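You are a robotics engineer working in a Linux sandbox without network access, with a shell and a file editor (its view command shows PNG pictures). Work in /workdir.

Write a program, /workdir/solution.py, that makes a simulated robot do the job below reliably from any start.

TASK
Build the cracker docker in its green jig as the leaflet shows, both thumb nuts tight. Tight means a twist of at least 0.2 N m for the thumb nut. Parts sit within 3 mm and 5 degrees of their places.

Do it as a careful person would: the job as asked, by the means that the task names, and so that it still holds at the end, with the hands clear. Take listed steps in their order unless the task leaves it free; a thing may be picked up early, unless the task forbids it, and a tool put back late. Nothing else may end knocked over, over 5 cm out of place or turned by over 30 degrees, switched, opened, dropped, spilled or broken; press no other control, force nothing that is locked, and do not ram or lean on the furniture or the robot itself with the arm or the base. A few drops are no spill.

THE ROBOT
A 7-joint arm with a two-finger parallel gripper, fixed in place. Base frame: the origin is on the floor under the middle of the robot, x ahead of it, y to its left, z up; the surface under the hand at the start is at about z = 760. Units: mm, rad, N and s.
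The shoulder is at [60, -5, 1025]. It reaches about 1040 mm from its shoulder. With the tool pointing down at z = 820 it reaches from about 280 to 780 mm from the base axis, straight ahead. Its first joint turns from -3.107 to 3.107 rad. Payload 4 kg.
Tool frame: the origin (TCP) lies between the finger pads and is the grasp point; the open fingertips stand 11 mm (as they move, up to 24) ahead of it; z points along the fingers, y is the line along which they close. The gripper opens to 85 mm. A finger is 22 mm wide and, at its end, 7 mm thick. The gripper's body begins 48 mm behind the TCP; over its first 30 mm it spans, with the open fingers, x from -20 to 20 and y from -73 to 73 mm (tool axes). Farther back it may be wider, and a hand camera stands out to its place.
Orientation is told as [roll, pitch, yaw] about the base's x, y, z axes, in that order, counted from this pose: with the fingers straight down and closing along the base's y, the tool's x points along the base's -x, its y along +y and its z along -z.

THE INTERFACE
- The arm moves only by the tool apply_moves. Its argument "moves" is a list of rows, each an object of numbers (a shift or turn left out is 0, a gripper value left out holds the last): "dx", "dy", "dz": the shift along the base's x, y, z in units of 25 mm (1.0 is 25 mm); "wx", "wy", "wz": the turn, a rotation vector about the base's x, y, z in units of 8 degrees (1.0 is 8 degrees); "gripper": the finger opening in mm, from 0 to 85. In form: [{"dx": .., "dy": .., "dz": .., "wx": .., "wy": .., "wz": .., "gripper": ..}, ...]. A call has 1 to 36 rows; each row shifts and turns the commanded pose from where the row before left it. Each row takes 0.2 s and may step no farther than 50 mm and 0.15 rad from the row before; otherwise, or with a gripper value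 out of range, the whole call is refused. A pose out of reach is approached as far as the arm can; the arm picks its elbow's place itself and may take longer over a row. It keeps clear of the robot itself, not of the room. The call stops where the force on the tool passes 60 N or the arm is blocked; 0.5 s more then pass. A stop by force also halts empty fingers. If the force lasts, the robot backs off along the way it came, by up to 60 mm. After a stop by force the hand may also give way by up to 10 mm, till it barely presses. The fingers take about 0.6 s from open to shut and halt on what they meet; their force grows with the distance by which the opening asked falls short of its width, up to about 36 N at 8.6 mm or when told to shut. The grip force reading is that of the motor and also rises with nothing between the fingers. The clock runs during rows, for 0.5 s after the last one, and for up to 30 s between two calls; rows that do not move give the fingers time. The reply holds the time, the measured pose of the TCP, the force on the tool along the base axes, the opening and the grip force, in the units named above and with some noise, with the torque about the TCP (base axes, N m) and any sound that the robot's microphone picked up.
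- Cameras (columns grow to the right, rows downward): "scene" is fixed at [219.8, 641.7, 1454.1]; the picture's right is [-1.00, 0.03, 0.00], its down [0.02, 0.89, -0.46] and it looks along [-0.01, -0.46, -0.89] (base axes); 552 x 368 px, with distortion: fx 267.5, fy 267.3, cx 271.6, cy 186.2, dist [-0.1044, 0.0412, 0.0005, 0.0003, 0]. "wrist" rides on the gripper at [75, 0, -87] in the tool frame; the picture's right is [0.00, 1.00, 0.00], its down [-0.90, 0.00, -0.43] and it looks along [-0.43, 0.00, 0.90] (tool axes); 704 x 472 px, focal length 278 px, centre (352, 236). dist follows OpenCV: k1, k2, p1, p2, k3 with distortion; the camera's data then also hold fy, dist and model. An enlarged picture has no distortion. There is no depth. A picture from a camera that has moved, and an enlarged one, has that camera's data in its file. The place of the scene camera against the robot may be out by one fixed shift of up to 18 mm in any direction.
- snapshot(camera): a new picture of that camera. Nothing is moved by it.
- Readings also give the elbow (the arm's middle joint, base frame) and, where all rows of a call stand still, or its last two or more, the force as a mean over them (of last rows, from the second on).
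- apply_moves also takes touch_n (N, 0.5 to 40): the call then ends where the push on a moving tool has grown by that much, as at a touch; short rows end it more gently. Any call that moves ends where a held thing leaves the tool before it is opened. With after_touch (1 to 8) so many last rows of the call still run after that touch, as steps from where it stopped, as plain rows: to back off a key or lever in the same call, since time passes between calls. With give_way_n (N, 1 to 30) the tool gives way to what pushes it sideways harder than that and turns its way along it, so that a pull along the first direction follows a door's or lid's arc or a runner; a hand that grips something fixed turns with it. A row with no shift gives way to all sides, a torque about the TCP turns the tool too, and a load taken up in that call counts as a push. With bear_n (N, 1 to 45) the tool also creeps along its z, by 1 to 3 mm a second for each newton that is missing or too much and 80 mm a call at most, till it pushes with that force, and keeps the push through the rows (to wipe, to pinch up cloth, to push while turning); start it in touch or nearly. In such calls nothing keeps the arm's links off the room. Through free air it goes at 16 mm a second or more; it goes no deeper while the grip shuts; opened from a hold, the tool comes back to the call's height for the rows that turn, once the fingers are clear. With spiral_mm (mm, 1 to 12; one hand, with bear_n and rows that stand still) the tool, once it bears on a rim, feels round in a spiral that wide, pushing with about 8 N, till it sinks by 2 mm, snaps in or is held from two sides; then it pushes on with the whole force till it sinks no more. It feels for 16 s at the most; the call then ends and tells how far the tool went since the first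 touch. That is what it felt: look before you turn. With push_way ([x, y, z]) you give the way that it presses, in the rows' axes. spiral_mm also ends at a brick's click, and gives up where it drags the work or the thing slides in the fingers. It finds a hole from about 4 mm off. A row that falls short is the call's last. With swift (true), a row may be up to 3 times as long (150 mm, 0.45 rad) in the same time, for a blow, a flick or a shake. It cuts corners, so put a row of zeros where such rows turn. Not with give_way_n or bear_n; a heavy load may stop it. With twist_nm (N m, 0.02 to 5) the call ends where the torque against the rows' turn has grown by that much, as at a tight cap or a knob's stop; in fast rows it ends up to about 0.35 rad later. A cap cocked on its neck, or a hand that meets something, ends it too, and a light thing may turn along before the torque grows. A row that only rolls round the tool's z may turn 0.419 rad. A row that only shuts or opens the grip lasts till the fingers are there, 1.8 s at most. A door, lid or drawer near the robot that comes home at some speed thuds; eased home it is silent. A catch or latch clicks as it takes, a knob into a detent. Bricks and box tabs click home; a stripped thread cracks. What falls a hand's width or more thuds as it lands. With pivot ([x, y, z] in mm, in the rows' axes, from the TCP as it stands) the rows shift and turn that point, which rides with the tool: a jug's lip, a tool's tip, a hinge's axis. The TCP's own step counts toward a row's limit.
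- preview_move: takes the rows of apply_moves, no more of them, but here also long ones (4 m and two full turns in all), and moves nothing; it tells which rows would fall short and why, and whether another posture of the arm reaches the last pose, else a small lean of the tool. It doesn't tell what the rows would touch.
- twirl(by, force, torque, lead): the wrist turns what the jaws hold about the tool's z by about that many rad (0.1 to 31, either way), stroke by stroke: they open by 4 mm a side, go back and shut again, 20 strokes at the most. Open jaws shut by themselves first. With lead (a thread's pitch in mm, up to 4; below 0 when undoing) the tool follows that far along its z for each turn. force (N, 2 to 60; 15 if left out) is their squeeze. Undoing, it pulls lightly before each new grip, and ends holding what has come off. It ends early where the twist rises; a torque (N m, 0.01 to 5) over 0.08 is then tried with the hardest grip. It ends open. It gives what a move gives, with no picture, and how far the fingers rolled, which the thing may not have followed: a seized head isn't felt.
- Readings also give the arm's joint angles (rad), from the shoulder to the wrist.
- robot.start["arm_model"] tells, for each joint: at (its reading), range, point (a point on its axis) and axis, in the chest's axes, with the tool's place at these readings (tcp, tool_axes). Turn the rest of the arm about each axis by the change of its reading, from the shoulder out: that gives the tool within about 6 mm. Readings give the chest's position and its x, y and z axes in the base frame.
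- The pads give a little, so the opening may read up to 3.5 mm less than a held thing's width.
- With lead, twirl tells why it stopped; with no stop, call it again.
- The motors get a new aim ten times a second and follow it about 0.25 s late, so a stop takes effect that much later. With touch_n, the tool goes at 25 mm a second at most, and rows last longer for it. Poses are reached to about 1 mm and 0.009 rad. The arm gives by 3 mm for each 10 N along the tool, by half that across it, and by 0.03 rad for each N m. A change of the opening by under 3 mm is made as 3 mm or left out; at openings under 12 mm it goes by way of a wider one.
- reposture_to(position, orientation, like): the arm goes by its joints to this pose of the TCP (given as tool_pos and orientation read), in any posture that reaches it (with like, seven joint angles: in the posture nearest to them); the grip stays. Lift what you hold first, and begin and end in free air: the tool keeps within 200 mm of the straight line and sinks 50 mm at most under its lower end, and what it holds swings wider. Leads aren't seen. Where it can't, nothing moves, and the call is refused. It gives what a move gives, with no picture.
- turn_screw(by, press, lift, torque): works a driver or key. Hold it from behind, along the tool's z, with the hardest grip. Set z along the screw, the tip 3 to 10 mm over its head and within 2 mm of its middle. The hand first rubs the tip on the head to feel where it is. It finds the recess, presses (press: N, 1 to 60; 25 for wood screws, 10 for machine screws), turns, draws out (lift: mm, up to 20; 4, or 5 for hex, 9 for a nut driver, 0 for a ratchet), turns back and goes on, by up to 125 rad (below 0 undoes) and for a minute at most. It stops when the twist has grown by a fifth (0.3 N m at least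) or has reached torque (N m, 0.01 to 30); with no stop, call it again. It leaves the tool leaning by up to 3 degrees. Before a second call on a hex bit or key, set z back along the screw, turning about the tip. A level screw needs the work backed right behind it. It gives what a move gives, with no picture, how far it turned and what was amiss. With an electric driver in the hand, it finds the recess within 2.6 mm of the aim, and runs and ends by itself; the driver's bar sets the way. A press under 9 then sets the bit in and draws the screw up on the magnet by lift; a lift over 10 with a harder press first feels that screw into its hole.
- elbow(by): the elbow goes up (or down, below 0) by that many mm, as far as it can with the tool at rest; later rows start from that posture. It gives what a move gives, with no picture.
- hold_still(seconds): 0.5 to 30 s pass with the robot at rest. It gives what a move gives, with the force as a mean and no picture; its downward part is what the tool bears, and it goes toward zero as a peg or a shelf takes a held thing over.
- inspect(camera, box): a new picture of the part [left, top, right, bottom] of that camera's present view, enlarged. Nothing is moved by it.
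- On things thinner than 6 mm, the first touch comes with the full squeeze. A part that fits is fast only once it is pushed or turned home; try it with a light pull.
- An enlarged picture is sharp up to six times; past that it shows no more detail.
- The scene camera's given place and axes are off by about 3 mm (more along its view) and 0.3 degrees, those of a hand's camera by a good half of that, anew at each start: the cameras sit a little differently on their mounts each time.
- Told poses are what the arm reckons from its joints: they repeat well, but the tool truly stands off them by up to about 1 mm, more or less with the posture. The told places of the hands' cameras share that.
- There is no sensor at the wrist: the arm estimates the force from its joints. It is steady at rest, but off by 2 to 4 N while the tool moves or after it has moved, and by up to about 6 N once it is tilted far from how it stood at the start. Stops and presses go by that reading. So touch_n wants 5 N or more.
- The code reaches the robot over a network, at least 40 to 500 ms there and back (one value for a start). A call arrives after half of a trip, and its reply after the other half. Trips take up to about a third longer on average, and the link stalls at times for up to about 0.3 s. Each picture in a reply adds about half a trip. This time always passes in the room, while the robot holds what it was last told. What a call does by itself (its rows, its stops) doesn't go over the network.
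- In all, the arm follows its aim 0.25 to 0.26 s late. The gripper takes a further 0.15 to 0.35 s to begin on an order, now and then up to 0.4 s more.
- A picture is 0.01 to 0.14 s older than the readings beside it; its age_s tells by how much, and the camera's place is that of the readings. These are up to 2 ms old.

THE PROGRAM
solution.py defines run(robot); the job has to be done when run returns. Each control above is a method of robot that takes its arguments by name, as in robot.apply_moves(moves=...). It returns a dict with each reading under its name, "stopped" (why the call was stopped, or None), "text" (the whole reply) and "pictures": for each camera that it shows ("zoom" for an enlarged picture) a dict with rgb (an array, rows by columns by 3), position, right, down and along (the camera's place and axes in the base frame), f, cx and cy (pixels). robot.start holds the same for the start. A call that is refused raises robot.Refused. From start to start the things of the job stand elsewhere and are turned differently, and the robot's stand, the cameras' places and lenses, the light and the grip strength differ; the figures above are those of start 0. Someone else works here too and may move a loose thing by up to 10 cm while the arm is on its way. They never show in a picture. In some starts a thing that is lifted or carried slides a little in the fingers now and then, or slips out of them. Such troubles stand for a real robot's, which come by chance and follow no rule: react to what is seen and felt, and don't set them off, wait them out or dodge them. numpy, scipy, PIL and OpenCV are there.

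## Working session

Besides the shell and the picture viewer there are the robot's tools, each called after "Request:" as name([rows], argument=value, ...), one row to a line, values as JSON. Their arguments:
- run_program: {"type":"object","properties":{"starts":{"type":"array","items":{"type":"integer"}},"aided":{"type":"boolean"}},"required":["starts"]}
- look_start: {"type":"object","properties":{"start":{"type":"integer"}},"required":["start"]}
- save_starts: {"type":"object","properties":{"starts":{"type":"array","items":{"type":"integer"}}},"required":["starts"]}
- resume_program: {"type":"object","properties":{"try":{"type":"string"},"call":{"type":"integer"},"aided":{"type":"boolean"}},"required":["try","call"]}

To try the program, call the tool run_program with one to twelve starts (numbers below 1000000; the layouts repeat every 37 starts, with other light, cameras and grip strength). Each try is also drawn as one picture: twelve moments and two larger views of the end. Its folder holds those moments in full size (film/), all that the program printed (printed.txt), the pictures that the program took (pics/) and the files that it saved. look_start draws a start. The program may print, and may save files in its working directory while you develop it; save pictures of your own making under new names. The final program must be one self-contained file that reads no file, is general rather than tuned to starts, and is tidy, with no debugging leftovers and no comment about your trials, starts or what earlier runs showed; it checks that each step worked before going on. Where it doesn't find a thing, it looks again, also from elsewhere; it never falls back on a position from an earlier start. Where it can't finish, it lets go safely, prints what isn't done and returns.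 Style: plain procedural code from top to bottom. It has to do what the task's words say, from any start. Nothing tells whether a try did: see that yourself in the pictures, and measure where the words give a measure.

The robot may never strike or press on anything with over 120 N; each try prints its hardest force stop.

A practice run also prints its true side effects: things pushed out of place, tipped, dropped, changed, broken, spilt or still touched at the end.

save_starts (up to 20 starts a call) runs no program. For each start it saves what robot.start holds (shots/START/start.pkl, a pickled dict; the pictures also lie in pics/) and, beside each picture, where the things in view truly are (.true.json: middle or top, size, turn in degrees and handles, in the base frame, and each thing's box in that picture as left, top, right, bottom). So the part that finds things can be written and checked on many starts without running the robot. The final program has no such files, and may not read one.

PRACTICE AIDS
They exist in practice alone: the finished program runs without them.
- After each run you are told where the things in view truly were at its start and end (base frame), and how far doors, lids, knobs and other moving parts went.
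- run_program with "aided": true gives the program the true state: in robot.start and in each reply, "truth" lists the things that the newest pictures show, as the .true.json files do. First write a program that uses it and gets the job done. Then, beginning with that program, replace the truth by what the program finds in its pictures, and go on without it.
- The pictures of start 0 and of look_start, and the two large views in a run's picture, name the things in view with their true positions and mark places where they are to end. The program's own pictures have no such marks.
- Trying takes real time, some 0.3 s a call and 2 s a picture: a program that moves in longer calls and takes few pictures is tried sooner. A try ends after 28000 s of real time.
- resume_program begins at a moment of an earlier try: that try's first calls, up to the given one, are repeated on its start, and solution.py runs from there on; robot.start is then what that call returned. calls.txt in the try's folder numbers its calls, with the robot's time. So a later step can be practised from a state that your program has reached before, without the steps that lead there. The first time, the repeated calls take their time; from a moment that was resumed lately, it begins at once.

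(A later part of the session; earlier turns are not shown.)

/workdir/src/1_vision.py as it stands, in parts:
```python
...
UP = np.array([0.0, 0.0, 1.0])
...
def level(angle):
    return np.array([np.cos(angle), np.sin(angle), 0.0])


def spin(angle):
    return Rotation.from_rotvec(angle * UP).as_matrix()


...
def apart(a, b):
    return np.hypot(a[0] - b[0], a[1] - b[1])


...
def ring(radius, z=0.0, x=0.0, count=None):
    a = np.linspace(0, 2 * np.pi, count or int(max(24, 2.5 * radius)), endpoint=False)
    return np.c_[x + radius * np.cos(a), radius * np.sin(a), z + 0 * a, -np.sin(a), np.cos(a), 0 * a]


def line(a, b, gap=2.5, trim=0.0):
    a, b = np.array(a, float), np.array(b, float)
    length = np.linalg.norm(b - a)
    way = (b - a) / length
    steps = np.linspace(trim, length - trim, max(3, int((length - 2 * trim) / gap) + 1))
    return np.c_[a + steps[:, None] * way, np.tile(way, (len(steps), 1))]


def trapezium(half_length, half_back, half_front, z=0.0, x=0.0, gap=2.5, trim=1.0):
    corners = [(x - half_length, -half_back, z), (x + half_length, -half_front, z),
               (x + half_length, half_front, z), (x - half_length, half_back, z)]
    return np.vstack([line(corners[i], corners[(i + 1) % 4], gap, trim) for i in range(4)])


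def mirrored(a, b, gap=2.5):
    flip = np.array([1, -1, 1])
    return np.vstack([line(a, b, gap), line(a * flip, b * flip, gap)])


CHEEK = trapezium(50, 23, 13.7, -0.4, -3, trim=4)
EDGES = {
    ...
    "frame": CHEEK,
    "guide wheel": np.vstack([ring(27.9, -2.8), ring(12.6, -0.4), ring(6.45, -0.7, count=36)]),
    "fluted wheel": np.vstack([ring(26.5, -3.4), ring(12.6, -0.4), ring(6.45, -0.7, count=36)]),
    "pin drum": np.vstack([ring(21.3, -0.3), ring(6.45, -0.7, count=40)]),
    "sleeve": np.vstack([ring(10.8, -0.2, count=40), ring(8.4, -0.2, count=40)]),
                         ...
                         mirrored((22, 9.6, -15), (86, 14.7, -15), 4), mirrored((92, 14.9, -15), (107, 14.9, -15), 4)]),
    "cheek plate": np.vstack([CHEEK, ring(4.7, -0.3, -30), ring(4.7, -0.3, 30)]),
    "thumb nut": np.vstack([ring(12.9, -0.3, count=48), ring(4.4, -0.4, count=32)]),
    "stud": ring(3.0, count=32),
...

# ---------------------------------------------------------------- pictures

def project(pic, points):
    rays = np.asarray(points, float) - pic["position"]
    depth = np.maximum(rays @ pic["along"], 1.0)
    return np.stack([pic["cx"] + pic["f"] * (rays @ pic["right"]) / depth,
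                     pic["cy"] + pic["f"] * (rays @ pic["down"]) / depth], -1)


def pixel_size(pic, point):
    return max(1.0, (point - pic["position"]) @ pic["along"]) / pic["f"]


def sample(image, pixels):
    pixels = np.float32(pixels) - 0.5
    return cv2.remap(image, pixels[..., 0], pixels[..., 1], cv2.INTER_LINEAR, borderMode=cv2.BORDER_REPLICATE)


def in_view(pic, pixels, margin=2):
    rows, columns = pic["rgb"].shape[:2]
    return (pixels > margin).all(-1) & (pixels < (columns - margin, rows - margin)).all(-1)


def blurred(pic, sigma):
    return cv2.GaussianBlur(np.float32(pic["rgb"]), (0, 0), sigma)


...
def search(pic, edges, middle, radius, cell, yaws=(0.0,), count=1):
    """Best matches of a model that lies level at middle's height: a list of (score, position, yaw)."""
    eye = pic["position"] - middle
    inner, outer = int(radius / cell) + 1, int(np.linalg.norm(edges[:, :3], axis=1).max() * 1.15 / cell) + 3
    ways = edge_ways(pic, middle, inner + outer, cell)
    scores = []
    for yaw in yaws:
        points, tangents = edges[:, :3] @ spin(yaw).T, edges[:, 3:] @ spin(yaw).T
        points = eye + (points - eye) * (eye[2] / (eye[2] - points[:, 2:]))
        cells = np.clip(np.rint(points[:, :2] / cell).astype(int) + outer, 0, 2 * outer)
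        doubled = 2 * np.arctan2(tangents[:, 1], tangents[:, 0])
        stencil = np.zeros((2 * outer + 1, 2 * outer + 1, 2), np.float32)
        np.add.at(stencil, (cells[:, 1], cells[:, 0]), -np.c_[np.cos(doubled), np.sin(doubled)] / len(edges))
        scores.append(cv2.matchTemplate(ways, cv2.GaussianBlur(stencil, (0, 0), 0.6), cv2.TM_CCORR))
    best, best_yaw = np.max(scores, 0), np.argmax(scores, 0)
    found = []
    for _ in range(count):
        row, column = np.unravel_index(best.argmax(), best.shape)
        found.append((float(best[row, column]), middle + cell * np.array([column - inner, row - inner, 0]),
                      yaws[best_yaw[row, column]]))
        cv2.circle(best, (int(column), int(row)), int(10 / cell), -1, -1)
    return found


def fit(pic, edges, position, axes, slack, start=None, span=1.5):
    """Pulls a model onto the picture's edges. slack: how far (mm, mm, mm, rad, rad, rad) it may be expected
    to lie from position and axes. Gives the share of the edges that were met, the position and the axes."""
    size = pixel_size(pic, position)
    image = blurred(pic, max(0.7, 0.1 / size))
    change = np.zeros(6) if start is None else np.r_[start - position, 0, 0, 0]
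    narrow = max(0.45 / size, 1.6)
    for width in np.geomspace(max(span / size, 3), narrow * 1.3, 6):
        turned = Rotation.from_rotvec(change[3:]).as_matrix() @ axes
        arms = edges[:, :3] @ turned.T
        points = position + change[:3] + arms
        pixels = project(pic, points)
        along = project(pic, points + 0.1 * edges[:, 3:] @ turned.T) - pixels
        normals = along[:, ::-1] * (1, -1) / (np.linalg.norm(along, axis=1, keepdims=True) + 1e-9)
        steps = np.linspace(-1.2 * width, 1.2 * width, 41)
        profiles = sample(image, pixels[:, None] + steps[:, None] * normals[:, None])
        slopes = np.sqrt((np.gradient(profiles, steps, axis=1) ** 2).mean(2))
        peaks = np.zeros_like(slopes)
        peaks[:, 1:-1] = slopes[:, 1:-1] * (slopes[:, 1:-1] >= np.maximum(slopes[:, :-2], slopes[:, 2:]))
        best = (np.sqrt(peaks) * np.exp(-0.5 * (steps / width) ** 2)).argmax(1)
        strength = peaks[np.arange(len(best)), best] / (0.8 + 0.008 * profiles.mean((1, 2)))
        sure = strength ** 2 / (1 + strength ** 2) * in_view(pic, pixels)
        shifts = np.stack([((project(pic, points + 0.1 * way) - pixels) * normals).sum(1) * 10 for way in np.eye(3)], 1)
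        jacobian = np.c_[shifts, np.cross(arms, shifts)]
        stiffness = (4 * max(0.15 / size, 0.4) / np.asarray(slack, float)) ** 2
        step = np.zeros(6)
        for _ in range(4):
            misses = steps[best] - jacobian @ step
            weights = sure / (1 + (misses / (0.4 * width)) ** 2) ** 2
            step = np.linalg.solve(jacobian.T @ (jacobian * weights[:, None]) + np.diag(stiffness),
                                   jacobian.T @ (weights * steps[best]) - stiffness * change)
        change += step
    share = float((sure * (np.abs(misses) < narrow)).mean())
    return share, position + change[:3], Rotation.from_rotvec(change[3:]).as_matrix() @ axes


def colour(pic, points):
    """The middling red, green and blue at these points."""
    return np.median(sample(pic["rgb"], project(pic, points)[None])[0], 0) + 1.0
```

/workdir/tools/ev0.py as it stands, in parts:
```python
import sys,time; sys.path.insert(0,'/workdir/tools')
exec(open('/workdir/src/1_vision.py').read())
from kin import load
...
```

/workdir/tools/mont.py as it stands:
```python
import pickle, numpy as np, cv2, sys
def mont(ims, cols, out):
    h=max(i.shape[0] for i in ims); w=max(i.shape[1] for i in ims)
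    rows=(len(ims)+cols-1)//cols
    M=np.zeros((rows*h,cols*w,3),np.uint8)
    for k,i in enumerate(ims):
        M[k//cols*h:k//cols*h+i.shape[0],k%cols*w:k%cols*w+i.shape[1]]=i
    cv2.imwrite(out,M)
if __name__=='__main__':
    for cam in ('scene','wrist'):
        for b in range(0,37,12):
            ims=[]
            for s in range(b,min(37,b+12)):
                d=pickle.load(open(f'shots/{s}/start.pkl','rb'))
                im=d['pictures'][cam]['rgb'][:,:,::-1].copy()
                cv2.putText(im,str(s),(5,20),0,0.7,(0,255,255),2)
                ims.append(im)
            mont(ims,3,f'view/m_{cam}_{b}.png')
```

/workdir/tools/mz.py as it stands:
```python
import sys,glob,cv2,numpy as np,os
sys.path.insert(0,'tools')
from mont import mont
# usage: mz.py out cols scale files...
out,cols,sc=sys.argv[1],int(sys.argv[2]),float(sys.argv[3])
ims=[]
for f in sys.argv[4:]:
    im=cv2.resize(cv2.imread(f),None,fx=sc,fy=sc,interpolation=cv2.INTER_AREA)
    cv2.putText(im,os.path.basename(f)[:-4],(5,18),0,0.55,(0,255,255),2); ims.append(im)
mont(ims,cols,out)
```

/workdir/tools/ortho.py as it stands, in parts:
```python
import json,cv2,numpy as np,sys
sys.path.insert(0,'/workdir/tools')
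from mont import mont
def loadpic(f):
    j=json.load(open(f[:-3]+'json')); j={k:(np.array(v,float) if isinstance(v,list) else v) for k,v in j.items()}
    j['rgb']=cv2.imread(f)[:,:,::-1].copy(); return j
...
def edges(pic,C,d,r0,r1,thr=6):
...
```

View /workdir/view/a.png

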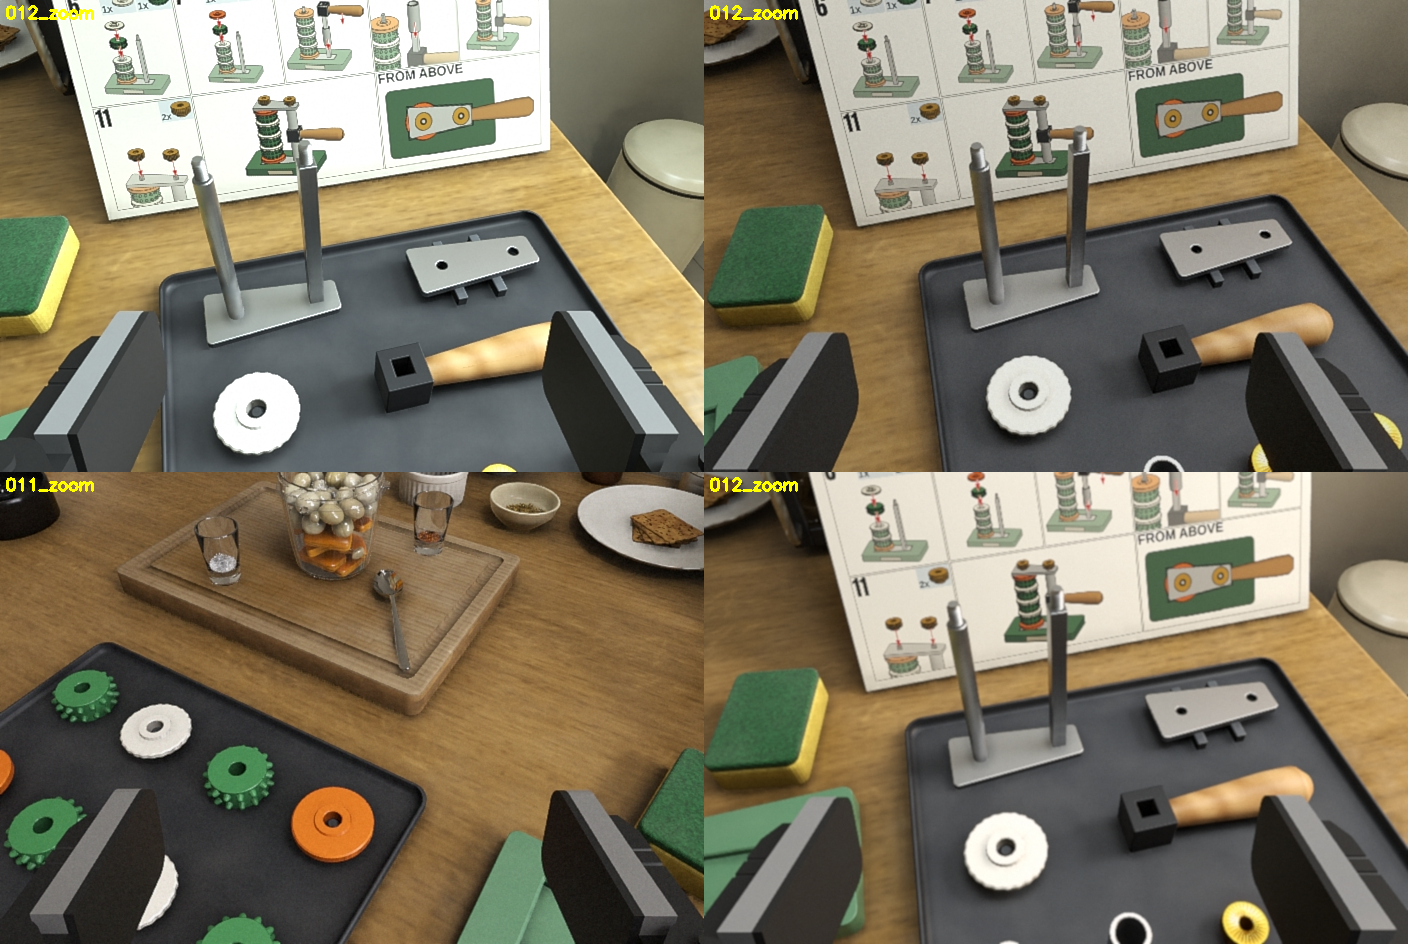

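View /workdir/view/b.png

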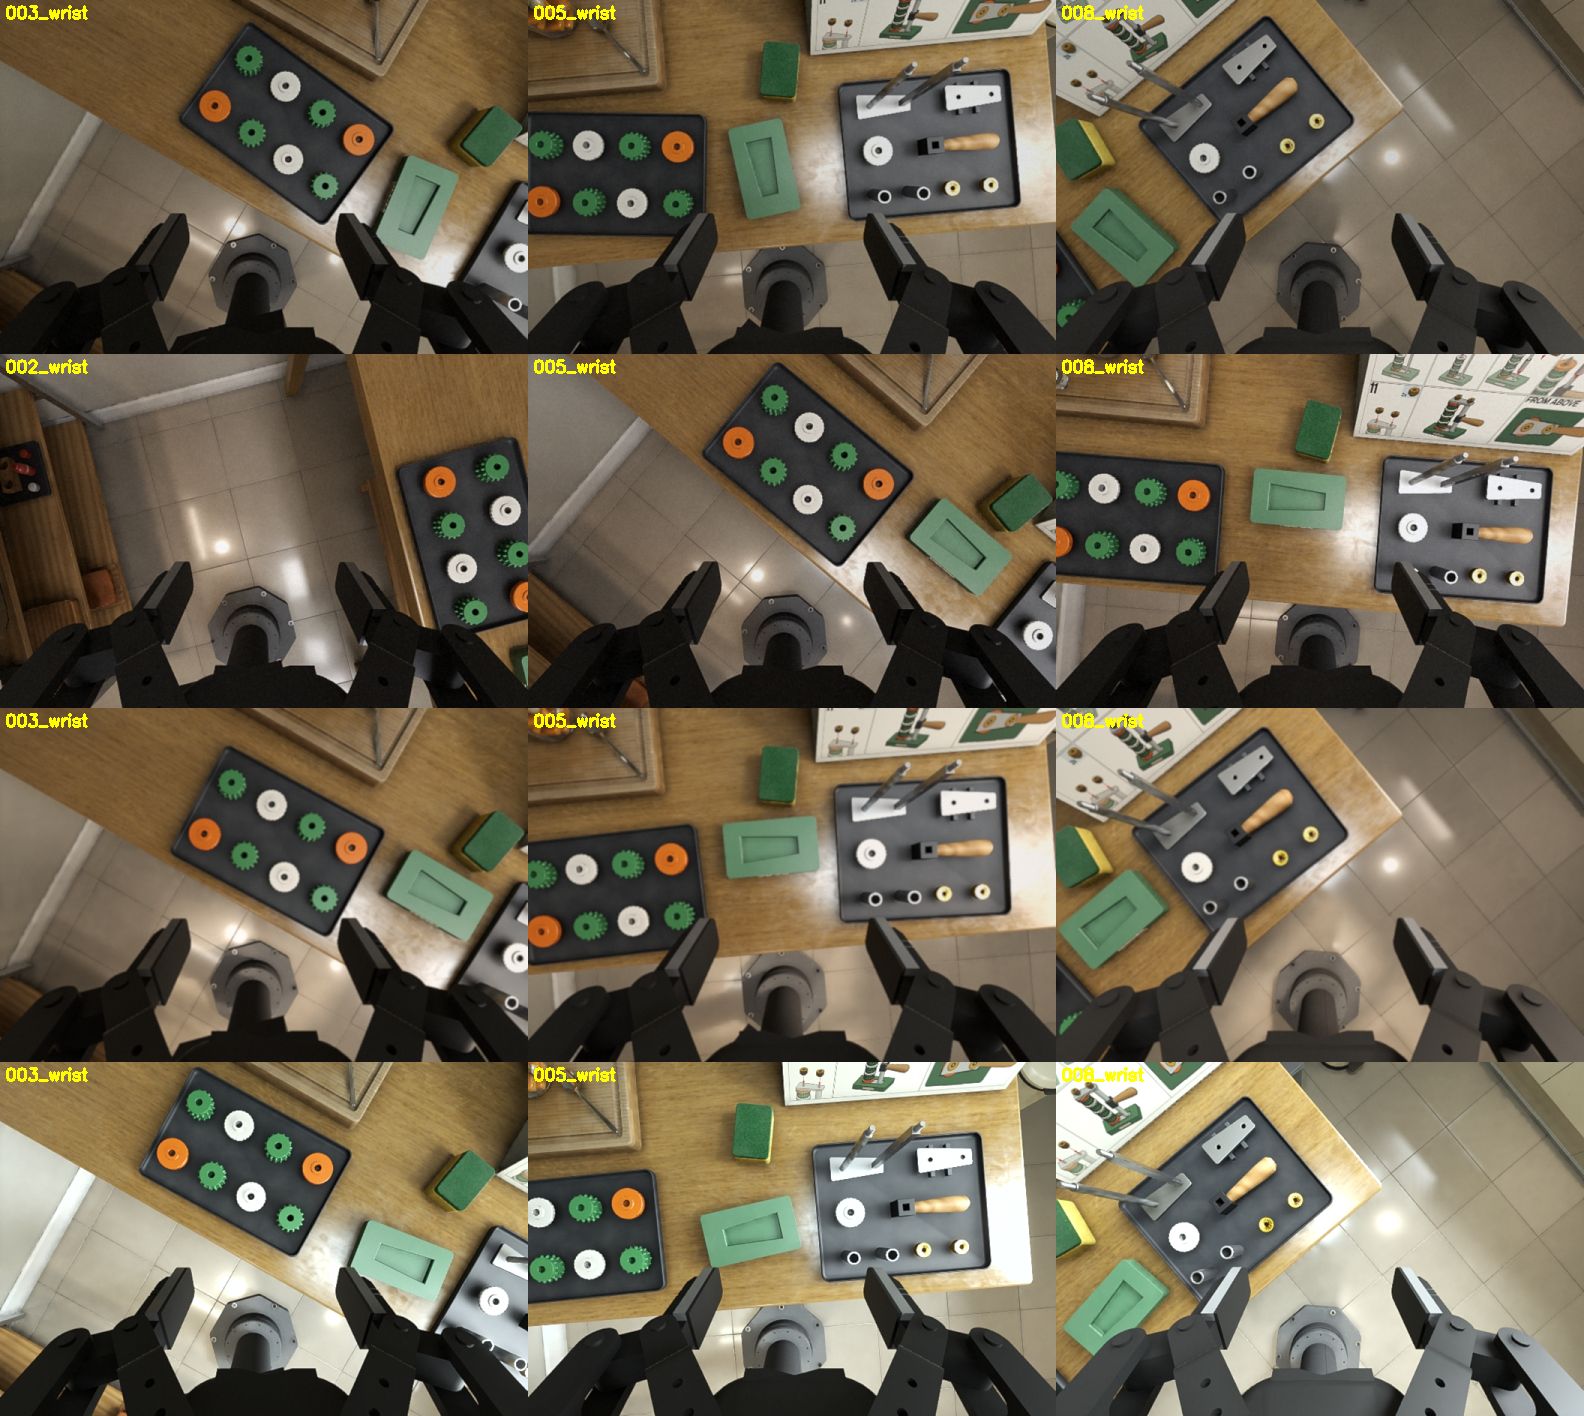

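```bash
cd /workdir && python - <<'E'
s=open('src/1_vision.py').read()
a=s.index('CHEEK = trapezium'); b=s.index('# ---------------------------------------------------------------- pictures')
s=s[:a]+'''def wall(radius, top, bottom, eye, x=0.0, rim=True):
    """What shows of an upright cylinder from eye: its two sides and the near part of its lower rim."""
    middle, far = np.array([x, 0.0, 0.0]), apart(eye, (x, 0))
    if far < radius + 0.08 * eye[2]:
        return np.zeros((0, 6))
    toward, spread = np.arctan2(eye[1], eye[0] - x), np.arccos(radius / far)
    feet = [middle + radius * level(toward + way * spread) for way in (1, -1)]
    arc = ring(radius, bottom, x, 40)
    arc = arc[rim & ((arc[:, :3] - middle) @ level(toward) > radius ** 2 / far)]
    return np.vstack([line(foot + top * UP, foot + bottom * UP, (top - bottom) / 12) for foot in feet] + [arc])


AXLE, POST, STUD_TOP, STUD_LENGTH = -30.0, 30.0, 145.0, 15.0
CHEEK = trapezium(50, 23, 13.7, -0.4, -3, trim=4)
EDGES = {
    "jig": np.vstack([trapezium(85, 50, 50, -0.8, gap=5, trim=8), trapezium(52.6, 26, 15.8, 0, -3, trim=2)]),
    "frame": CHEEK,
    "guide wheel": np.vstack([ring(27.9, -2.8), ring(12.6, -0.4), ring(6.45, -0.7, count=36)]),
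    "fluted wheel": np.vstack([ring(26.5, -3.4), ring(12.6, -0.4), ring(6.45, -0.7, count=36)]),
    "pin drum": np.vstack([ring(21.3, -0.3), ring(6.45, -0.7, count=40)]),
    "sleeve": np.vstack([ring(10.8, -0.2, count=40), ring(8.4, -0.2, count=40)]),
    "handle": np.vstack([trapezium(14.7, 14.7, 14.7, -0.2, gap=2), trapezium(6.3, 6.3, 6.3, -0.3, gap=1.2),
                         mirrored((22, 9.6, -15), (86, 14.7, -15), 4), mirrored((92, 14.9, -15), (107, 14.9, -15), 4)]),
    "cheek plate": np.vstack([CHEEK, ring(4.7, -0.3, AXLE), ring(4.7, -0.3, POST)]),
    "thumb nut": np.vstack([ring(12.9, -0.3, count=48), ring(4.4, -0.4, count=32)]),
    "stud": ring(3.0, count=32),
    "studs": np.vstack([ring(3.0, x=AXLE, count=32), ring(3.0, x=POST, count=32)]),
}
ROUND = ("guide wheel", "fluted wheel", "pin drum", "sleeve", "thumb nut", "stud")


def outline(kind, camera, position, axes):
    """A model with the edges added that depend on where it is seen from."""
    eye = (camera["position"] - position) @ axes
    more = []
    if kind == "frame":
        more = [wall(6, 125, 10, eye, AXLE, False), wall(6.6, 125, 10, eye, POST, False),
                EDGES["studs"] + [0, 0, STUD_TOP, 0, 0, 0]]
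    elif kind == "sleeve":
        more = [wall(11, -2, -49.7, eye)]
    elif kind == "thumb nut":
        more = [wall(13, -2, -9, eye)[26:]]
    elif kind in ("stud", "studs"):
        more = [wall(3.95, -2, -7, eye, x, False)[::2] for x in ((0.0,) if kind == "stud" else (AXLE, POST))]
    return np.vstack([EDGES[kind]] + more)


'''+s[b:]
a=s.index('def fit('); b=s.index('def colour(')
s=s[:a]+'''def fit(pic, edges, position, axes, slack, start=None, span=1.5):
    """Pulls a model onto the picture's edges. slack: how far it may be expected to lie from position and axes,
    along and about those axes. Gives the share of the edges that were met, the position and the axes."""
    size = pixel_size(pic, position)
    image = blurred(pic, max(0.7, 0.1 / size))
    change = np.zeros(6) if start is None else np.r_[(start - position) @ axes, 0, 0, 0]
    stiffness = (4 * max(0.15 / size, 0.4) / np.asarray(slack, float)) ** 2
    narrow = max(0.45 / size, 1.6)
    for width in np.geomspace(max(span / size, 3), narrow * 1.3, 6):
        turned = Rotation.from_rotvec(change[3:]).as_matrix()
        arms = edges[:, :3] @ turned.T
        points = position + (change[:3] + arms) @ axes.T
        pixels = project(pic, points)
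        along = project(pic, points + 0.1 * edges[:, 3:] @ (axes @ turned).T) - pixels
        normals = along[:, ::-1] * (1, -1) / (np.linalg.norm(along, axis=1, keepdims=True) + 1e-9)
        steps = np.linspace(-1.2 * width, 1.2 * width, 41)
        profiles = sample(image, pixels[:, None] + steps[:, None] * normals[:, None])
        slopes = np.sqrt((np.gradient(profiles, steps, axis=1) ** 2).mean(2))
        peaks = np.zeros_like(slopes)
        peaks[:, 1:-1] = slopes[:, 1:-1] * (slopes[:, 1:-1] >= np.maximum(slopes[:, :-2], slopes[:, 2:]))
        best = (np.sqrt(peaks) * np.exp(-0.5 * (steps / width) ** 2)).argmax(1)
        strength = peaks[np.arange(len(best)), best] / (0.8 + 0.008 * profiles.mean((1, 2)))
        sure = strength ** 2 / (1 + strength ** 2) * in_view(pic, pixels)
        shifts = np.stack([((project(pic, points + 0.1 * way) - pixels) * normals).sum(1) * 10 for way in axes.T], 1)
        jacobian = np.c_[shifts, np.cross(arms, shifts)]
        step = np.zeros(6)
        for _ in range(4):
            misses = steps[best] - jacobian @ step
            weights = sure / (1 + (misses / (0.4 * width)) ** 2) ** 2
            step = np.linalg.solve(jacobian.T @ (jacobian * weights[:, None]) + np.diag(stiffness),
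                                   jacobian.T @ (weights * steps[best]) - stiffness * change)
        change += step
    share = float((sure * (np.abs(misses) < narrow)).mean())
    return share, position + axes @ change[:3], axes @ Rotation.from_rotvec(change[3:]).as_matrix()


'''+s[b:]
s=s.replace('''        points, tangents = edges[:, :3] @ spin(yaw).T, edges[:, 3:] @ spin(yaw).T
        points = eye + (points - eye) * (eye[2] / (eye[2] - points[:, 2:]))
''','''        points = np.stack([edges[:, :3], edges[:, :3] + 0.1 * edges[:, 3:]]) @ spin(yaw).T
        points, ahead = eye + (points - eye) * (eye[2] / (eye[2] - points[..., 2:]))
''').replace("doubled = 2 * np.arctan2(tangents[:, 1], tangents[:, 0])","doubled = 2 * np.arctan2(ahead[:, 1] - points[:, 1], ahead[:, 0] - points[:, 0])")
open('src/1_vision.py','w').write(s)
E
cat > tools/ev1.py <<'E'
import sys,glob,time; sys.path.insert(0,'/workdir/tools')
exec(open('/workdir/src/1_vision.py').read())
from ortho import loadpic,back
from mont import mont
def draw(pic,edges,p,A,txt=''):
    im=np.ascontiguousarray(pic['rgb'][:,:,::-1])
    for u,v in project(pic,p+edges[:,:3]@A.T)-.5: cv2.circle(im,(int(u*8),int(v*8)),9,(255,0,255),-1,cv2.LINE_AA,3)
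    cv2.putText(im,txt,(5,18),0,.55,(0,255,255),2); return im
if __name__=='__main__':
  L=[('008','frame',[655,267,770],-45),('017','frame',[467,382,795],-45),('017','jig',[467,382,780],-45),('023','studs',[467,382,925],-45),
   ('029','guide wheel',[334,517,783],0),('038','guide wheel',[446,403,945],0),('050','pin drum',[260,444,784],0),('073','fluted wheel',[202,502,783],0),
   ('240','handle',[645,157,794],-45),('274','sleeve',[488,361,985],-45),('286','cheek plate',[768,154,779],-45),('310','thumb nut',[613,76,779],-45),('259','studs',[467,382,925],-45),('044','stud',[446,403,925],-45)]
  ims=[]
  for n,k,p,y in L:
    pic=loadpic(glob.glob(f'runs/01[01]_start0/pics/{n}_zoom.png')[0]); p=np.array(p,float); y=np.radians(y); t0=time.time()
    cell=max(.3,1.2*pixel_size(pic,p))
    sc,p1,y1=search(pic,EDGES[k] if k=='frame' else outline(k,pic,p,spin(y)),p,10,cell,(y,) if k in ROUND else y+np.radians(np.arange(-4,5,1.)))[0]
    e=outline(k,pic,p1,spin(y1))
    sh,p2,A=fit(pic,e,p1,spin(y1),(3,3,5,.05,.05,.001 if k in ROUND else .05) if 'stud' not in k else (3,3,3,.001,.001,.03))
    print(n,k,round(sc,2),round(sh,2),np.round(p2,2),np.round(Rotation.from_matrix(spin(y).T@A).as_rotvec(degrees=True),2),round(time.time()-t0,2))
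    ims.append(draw(pic,e,p2,A,n+' '+k))
  mont(ims[:6],2,'view/a.png'); mont(ims[6:],2,'view/b.png')
E
python tools/ev1.py
```

```text
008 frame 0.8 0.93 [655.39 266.54 768.19] [-0.01  0.14 -0.11] 0.05
017 frame 0.72 0.94 [467.48 381.55 792.96] [-0.03  0.1  -0.16] 0.05
017 jig 0.65 0.87 [466.7  380.95 779.17] [0.33 0.93 0.06] 0.08
023 studs 0.54 0.96 [467.29 381.62 923.29] [ 0.    0.   -0.12] 0.06
029 guide wheel 0.91 0.98 [335.73 516.31 780.96] [-0.96  0.69 -0.  ] 0.03
038 guide wheel 0.79 0.97 [447.07 401.97 943.42] [ 0.36  1.06 -0.  ] 0.02
050 pin drum 0.7 0.99 [261.89 443.24 782.25] [ 0.01 -0.24 -0.  ] 0.02
073 fluted wheel 0.77 0.83 [204.34 501.66 781.39] [-0.75 -0.81  0.  ] 0.02
240 handle 0.51 0.56 [645.61 154.78 793.6 ] [-0.09  0.41 -0.  ] 0.38
274 sleeve 0.44 0.73 [497.39 351.85 986.59] [-0.37 -0.3  -0.  ] 0.04
286 cheek plate 0.83 1.0 [768.25 152.09 776.86] [-0.14  0.71 -0.24] 0.13
310 thumb nut 0.65 0.93 [612.79  74.29 779.01] [-0.16 -0.26 -0.  ] 0.01
259 studs 0.29 0.44 [467.15 381.77 924.74] [ 0.    0.   -4.01] 0.06
044 stud 0.87 1.0 [446.89 401.54 924.85] [-0. -0.  0.] 0.01
```

View /workdir/view/a.png

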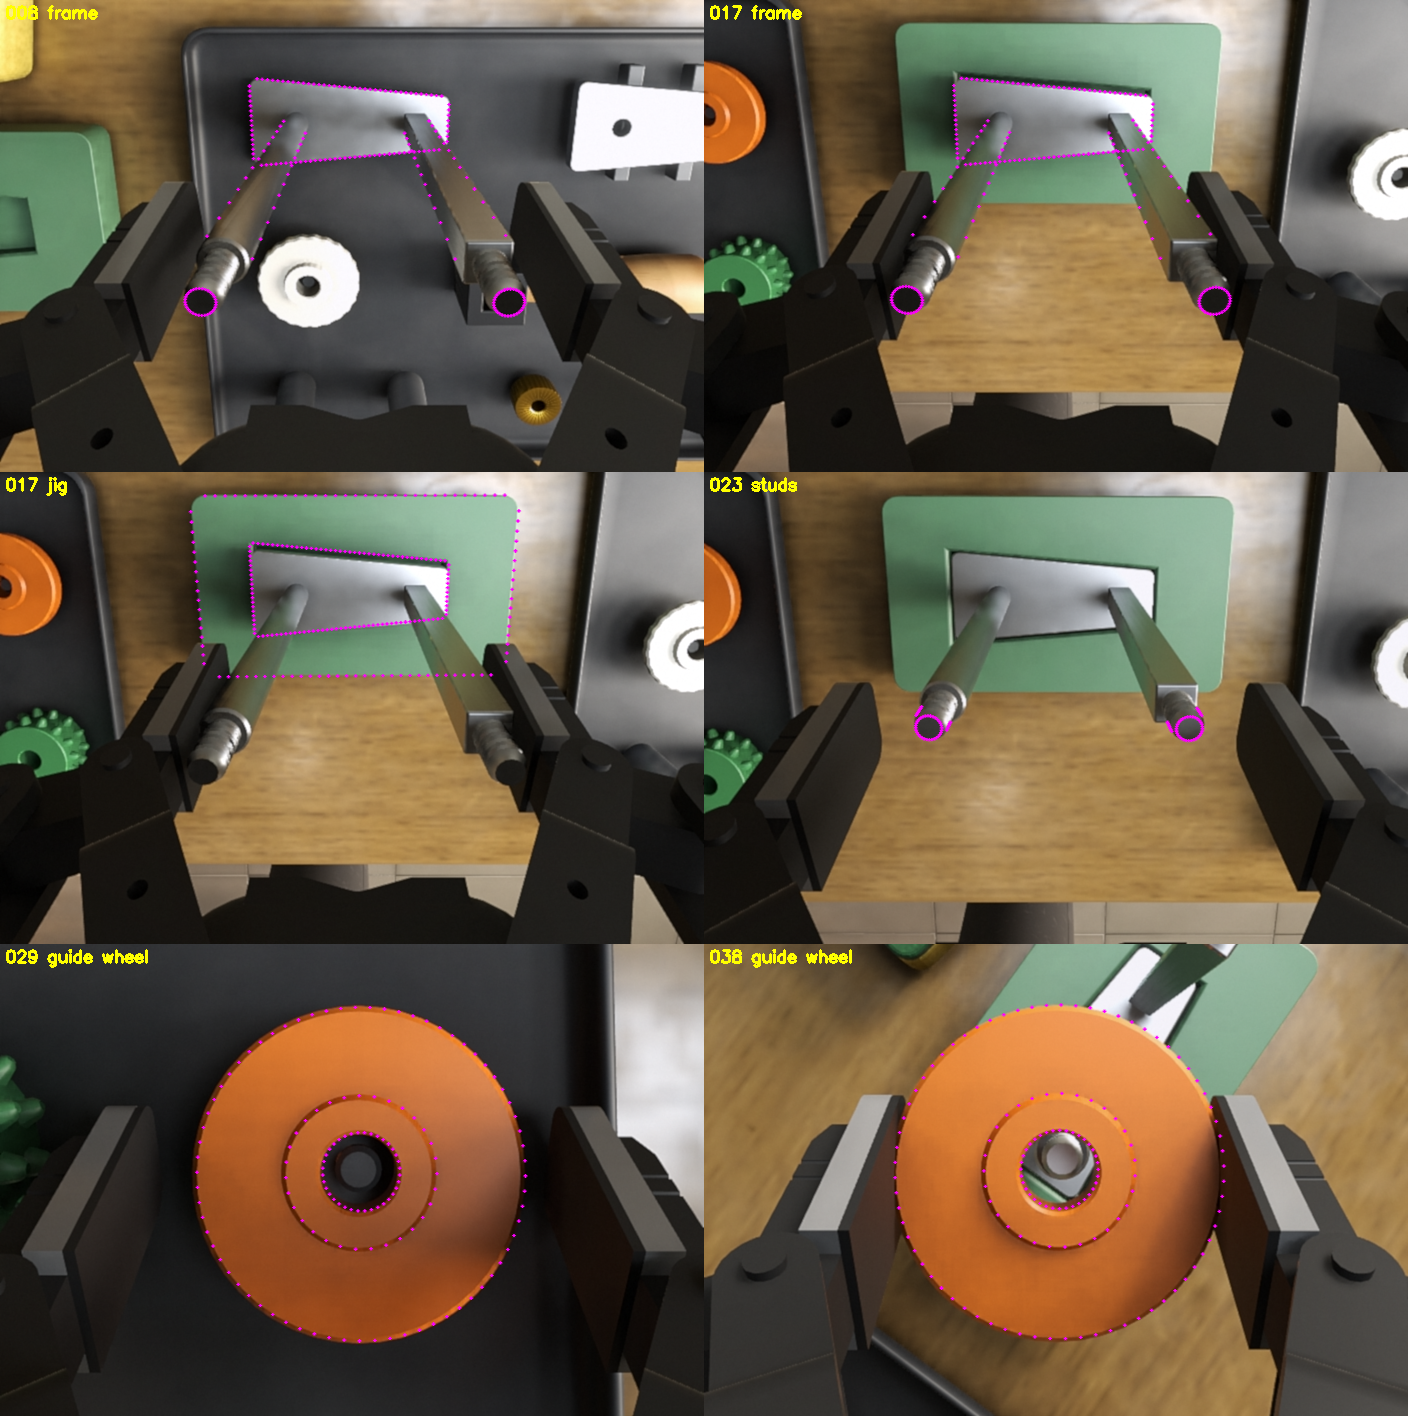

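View /workdir/view/b.png

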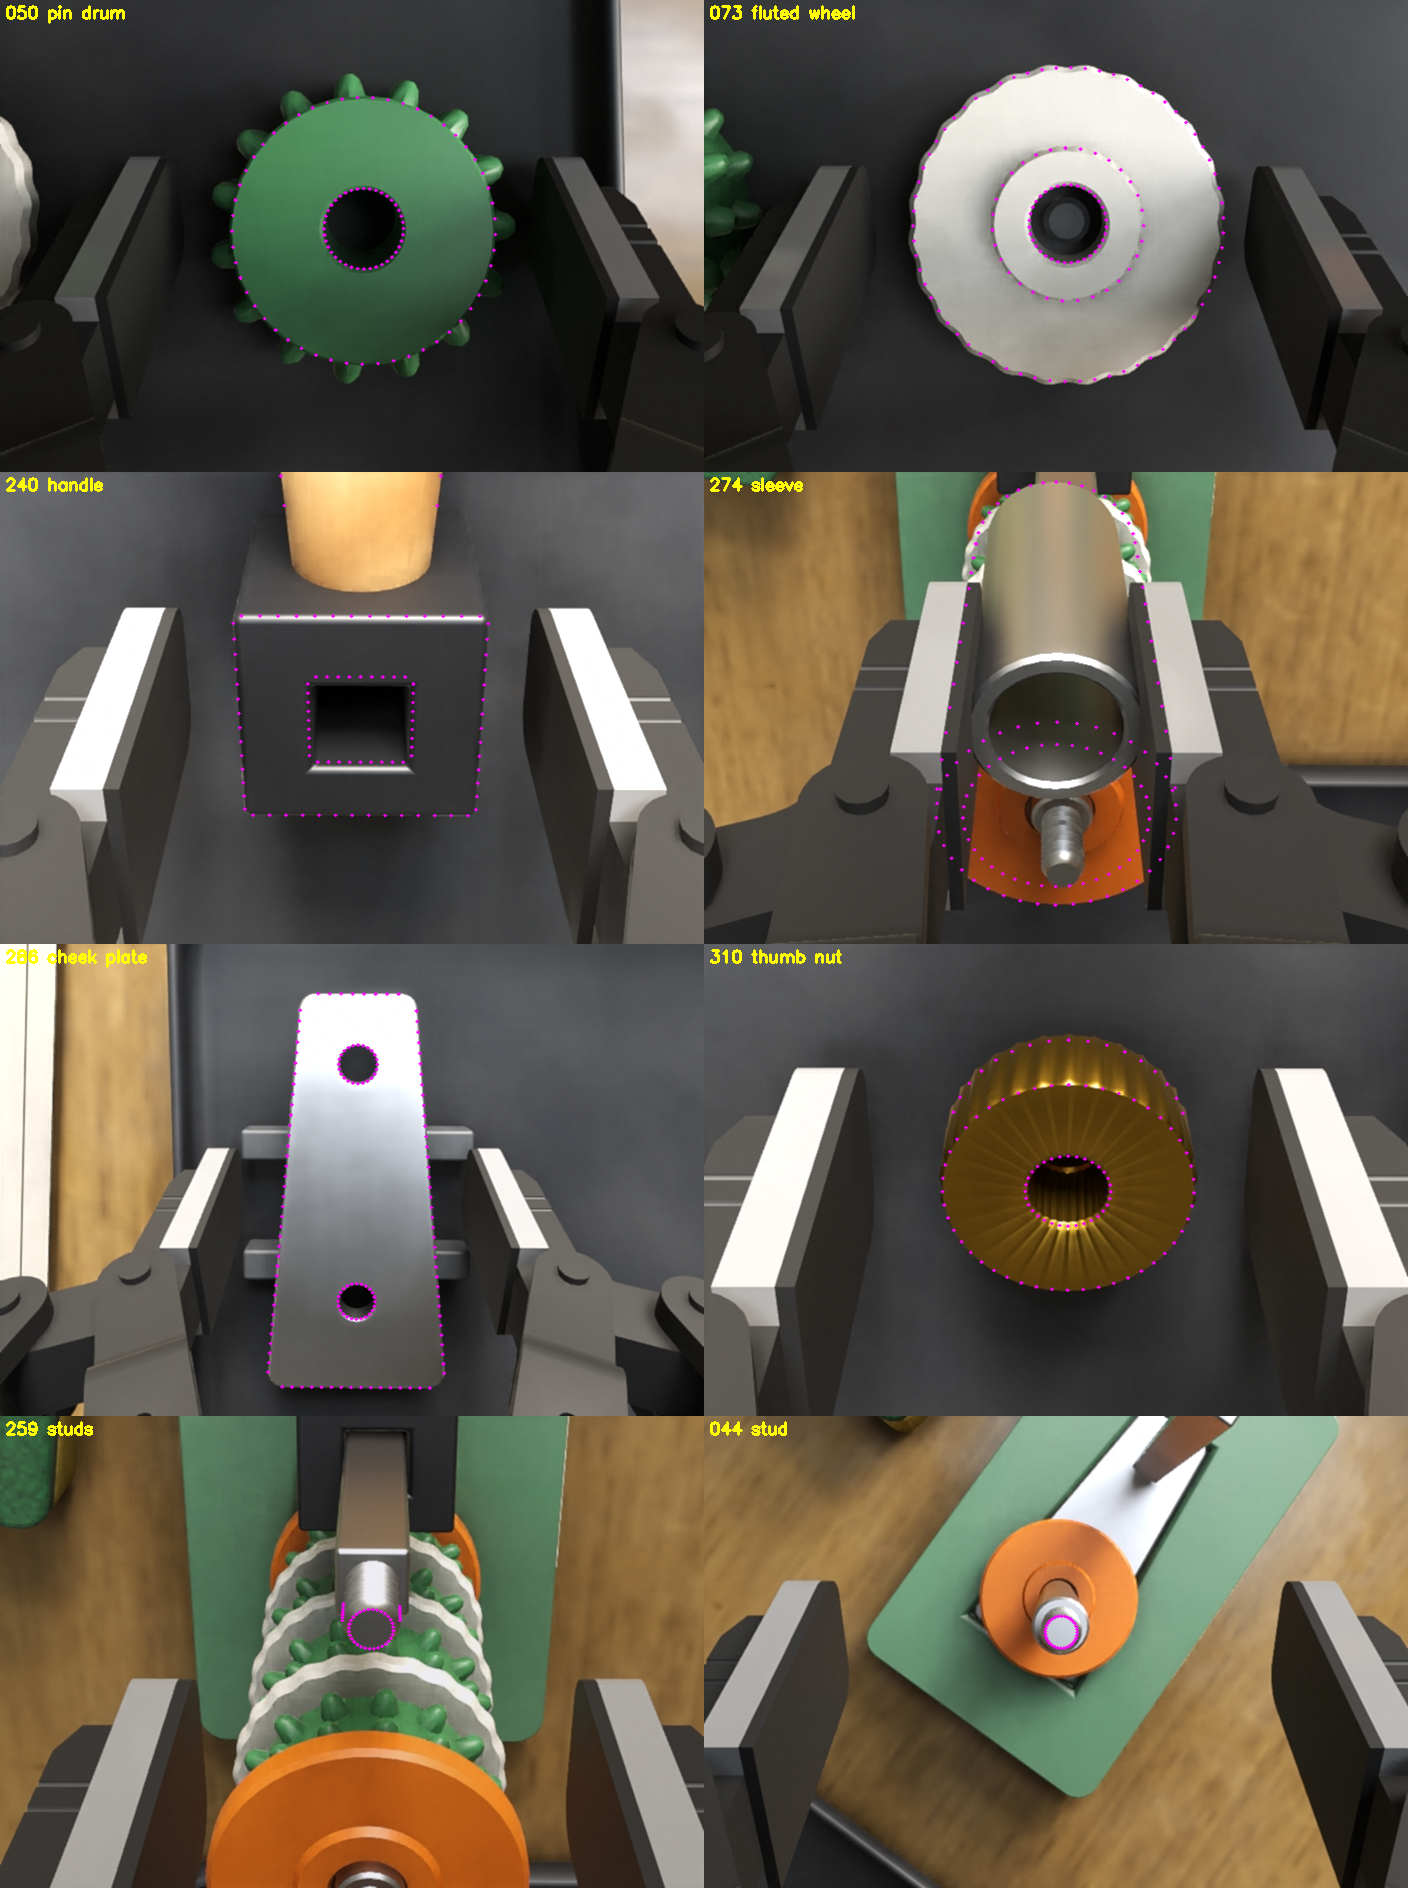

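```bash
cd /workdir && python tools/mz.py view/a.png 4 0.55 runs/008_start0/pics/*zoom.png && python - <<'E'
import sys,glob; sys.path.insert(0,'tools')
from ortho import *
def P(n):
    p=loadpic(glob.glob(f'runs/01[01]_start0/pics/{n}_zoom.png')[0]); return p
u=np.array([1,-1,0])/2**.5; v=np.array([1,1,0])/2**.5
for n,C,r in (('240',[645.0,155.4,792.1],19),('242',[645.0,155.4,792.1],19),('310',[612.,75.,777.1],20),('312',[612.,75.,777.1],20),('336',[662.,25.,777.1],20)):
    p=P(n); print(n,np.round([(p['position']-C)@u,(p['position']-C)@v,(p['position']-C)[2]],1))
    print('  u',edges(p,C,u,-r,r+14,3)); print('  v',edges(p,C,v,-r,r,3))
E
ls runs/011_start0/pics/*zoom.png | sed 's/.*\///' | tr '\n' ' '
```

```text
240 [73.5  0.2 97.7]
  u -15.18(+43) -14.62(+22) -7.80(+283) -7.18(-352) -1.90(-18) 5.12(+104) 5.60(+55) 14.34(+289) 14.88(-370) 18.06(+253) 31.42(+15) 32.90(-191)
  v -14.90(-120) -14.50(+23) -6.74(-34) -6.12(+27) -5.52(-66) 5.60(+55) 6.38(+26) 14.50(-35) 14.90(+135)
242 [73.7  0.1 98.3]
  u -14.74(+56) -14.42(-27) -7.34(+258) -6.72(-305) -0.96(-16) 5.56(+77) 6.00(+45) 14.76(+267) 15.28(-334) 18.42(+228) 18.98(+32)
  v -18.66(-474) -16.82(-197) -14.38(-39) -13.84(+24) -6.10(-31) -5.72(+24) -5.18(-47) 5.98(+44) 6.70(+27) 14.64(-29) 15.06(+71) 17.36(+171) 18.88(-17)
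310 [ 74.9   0.8 101.3]
  u -13.34(+133) -5.08(+507) -4.02(-597) -2.12(-16) -0.98(-17) 2.24(+287) 3.02(-280) 4.60(+140) 12.86(+642) 13.48(-278) 18.74(-89) 28.36(-267)
  v -18.32(+47) -13.10(+73) -4.18(-184) -3.56(+16) -2.34(+16) -2.00(-19) -1.64(+43) -1.30(-19) -0.76(+19) 0.06(+16) 1.70(-18) 2.10(+17) 2.52(-21) 2.82(+28) 3.20(-21) 3.56(+24) 4.28(+138) 13.12(-78)
312 [ 75.    0.8 101.5]
  u -13.38(+112) -5.56(+73) -5.06(+145) -4.44(+170) -4.04(-506) -2.30(-26) -1.34(-22) 2.26(+109) 3.06(-151) 4.36(+156) 12.80(+286) 13.14(-137) 18.44(-77) 28.40(-263)
  v -15.64(-518) -13.78(-167) -11.48(-29) -3.40(-133) -1.52(+20) -1.14(-15) -0.80(+18) 0.02(+16) 3.00(+19) 3.36(-19) 3.66(+20) 4.00(-17) 5.00(+135) 5.66(+18) 13.52(+45) 15.48(+129) 17.34(+507)
336 [ 75.1   1.  100.7]
  u -13.94(+105) -8.00(+25) -5.70(+271) -5.10(+90) -4.62(-507) -0.84(-25) 1.80(+160) 2.50(-179) 3.88(+162) 12.18(+668) 12.82(-273) 18.14(-68) 28.58(-253)
  v -17.72(+28) -12.92(+72) -4.56(+39) -4.08(-214) -2.42(+16) -2.16(-23) 3.46(+15) 4.40(+187) 4.80(-36) 13.22(-72)
108_zoom.png 124_zoom.png 130_zoom.png 146_zoom.png 152_zoom.png 170_zoom.png 188_zoom.png 203_zoom.png 209_zoom.png 215_zoom.png 217_zoom.png 225_zoom.png 227_zoom.png 231_zoom.png 234_zoom.png 240_zoom.png 242_zoom.png 250_zoom.png 252_zoom.png 256_zoom.png 259_zoom.png 274_zoom.png 279_zoom.png 286_zoom.png 288_zoom.png 295_zoom.png 297_zoom.png 301_zoom.png 304_zoom.png 310_zoom.png 312_zoom.png 320_zoom.png 322_zoom.png 325_zoom.png 328_zoom.png 330_zoom.png 336_zoom.png 338_zoom.png 345_zoom.png 347_zoom.png 350_zoom.png 353_zoom.png 355_zoom.png 
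```

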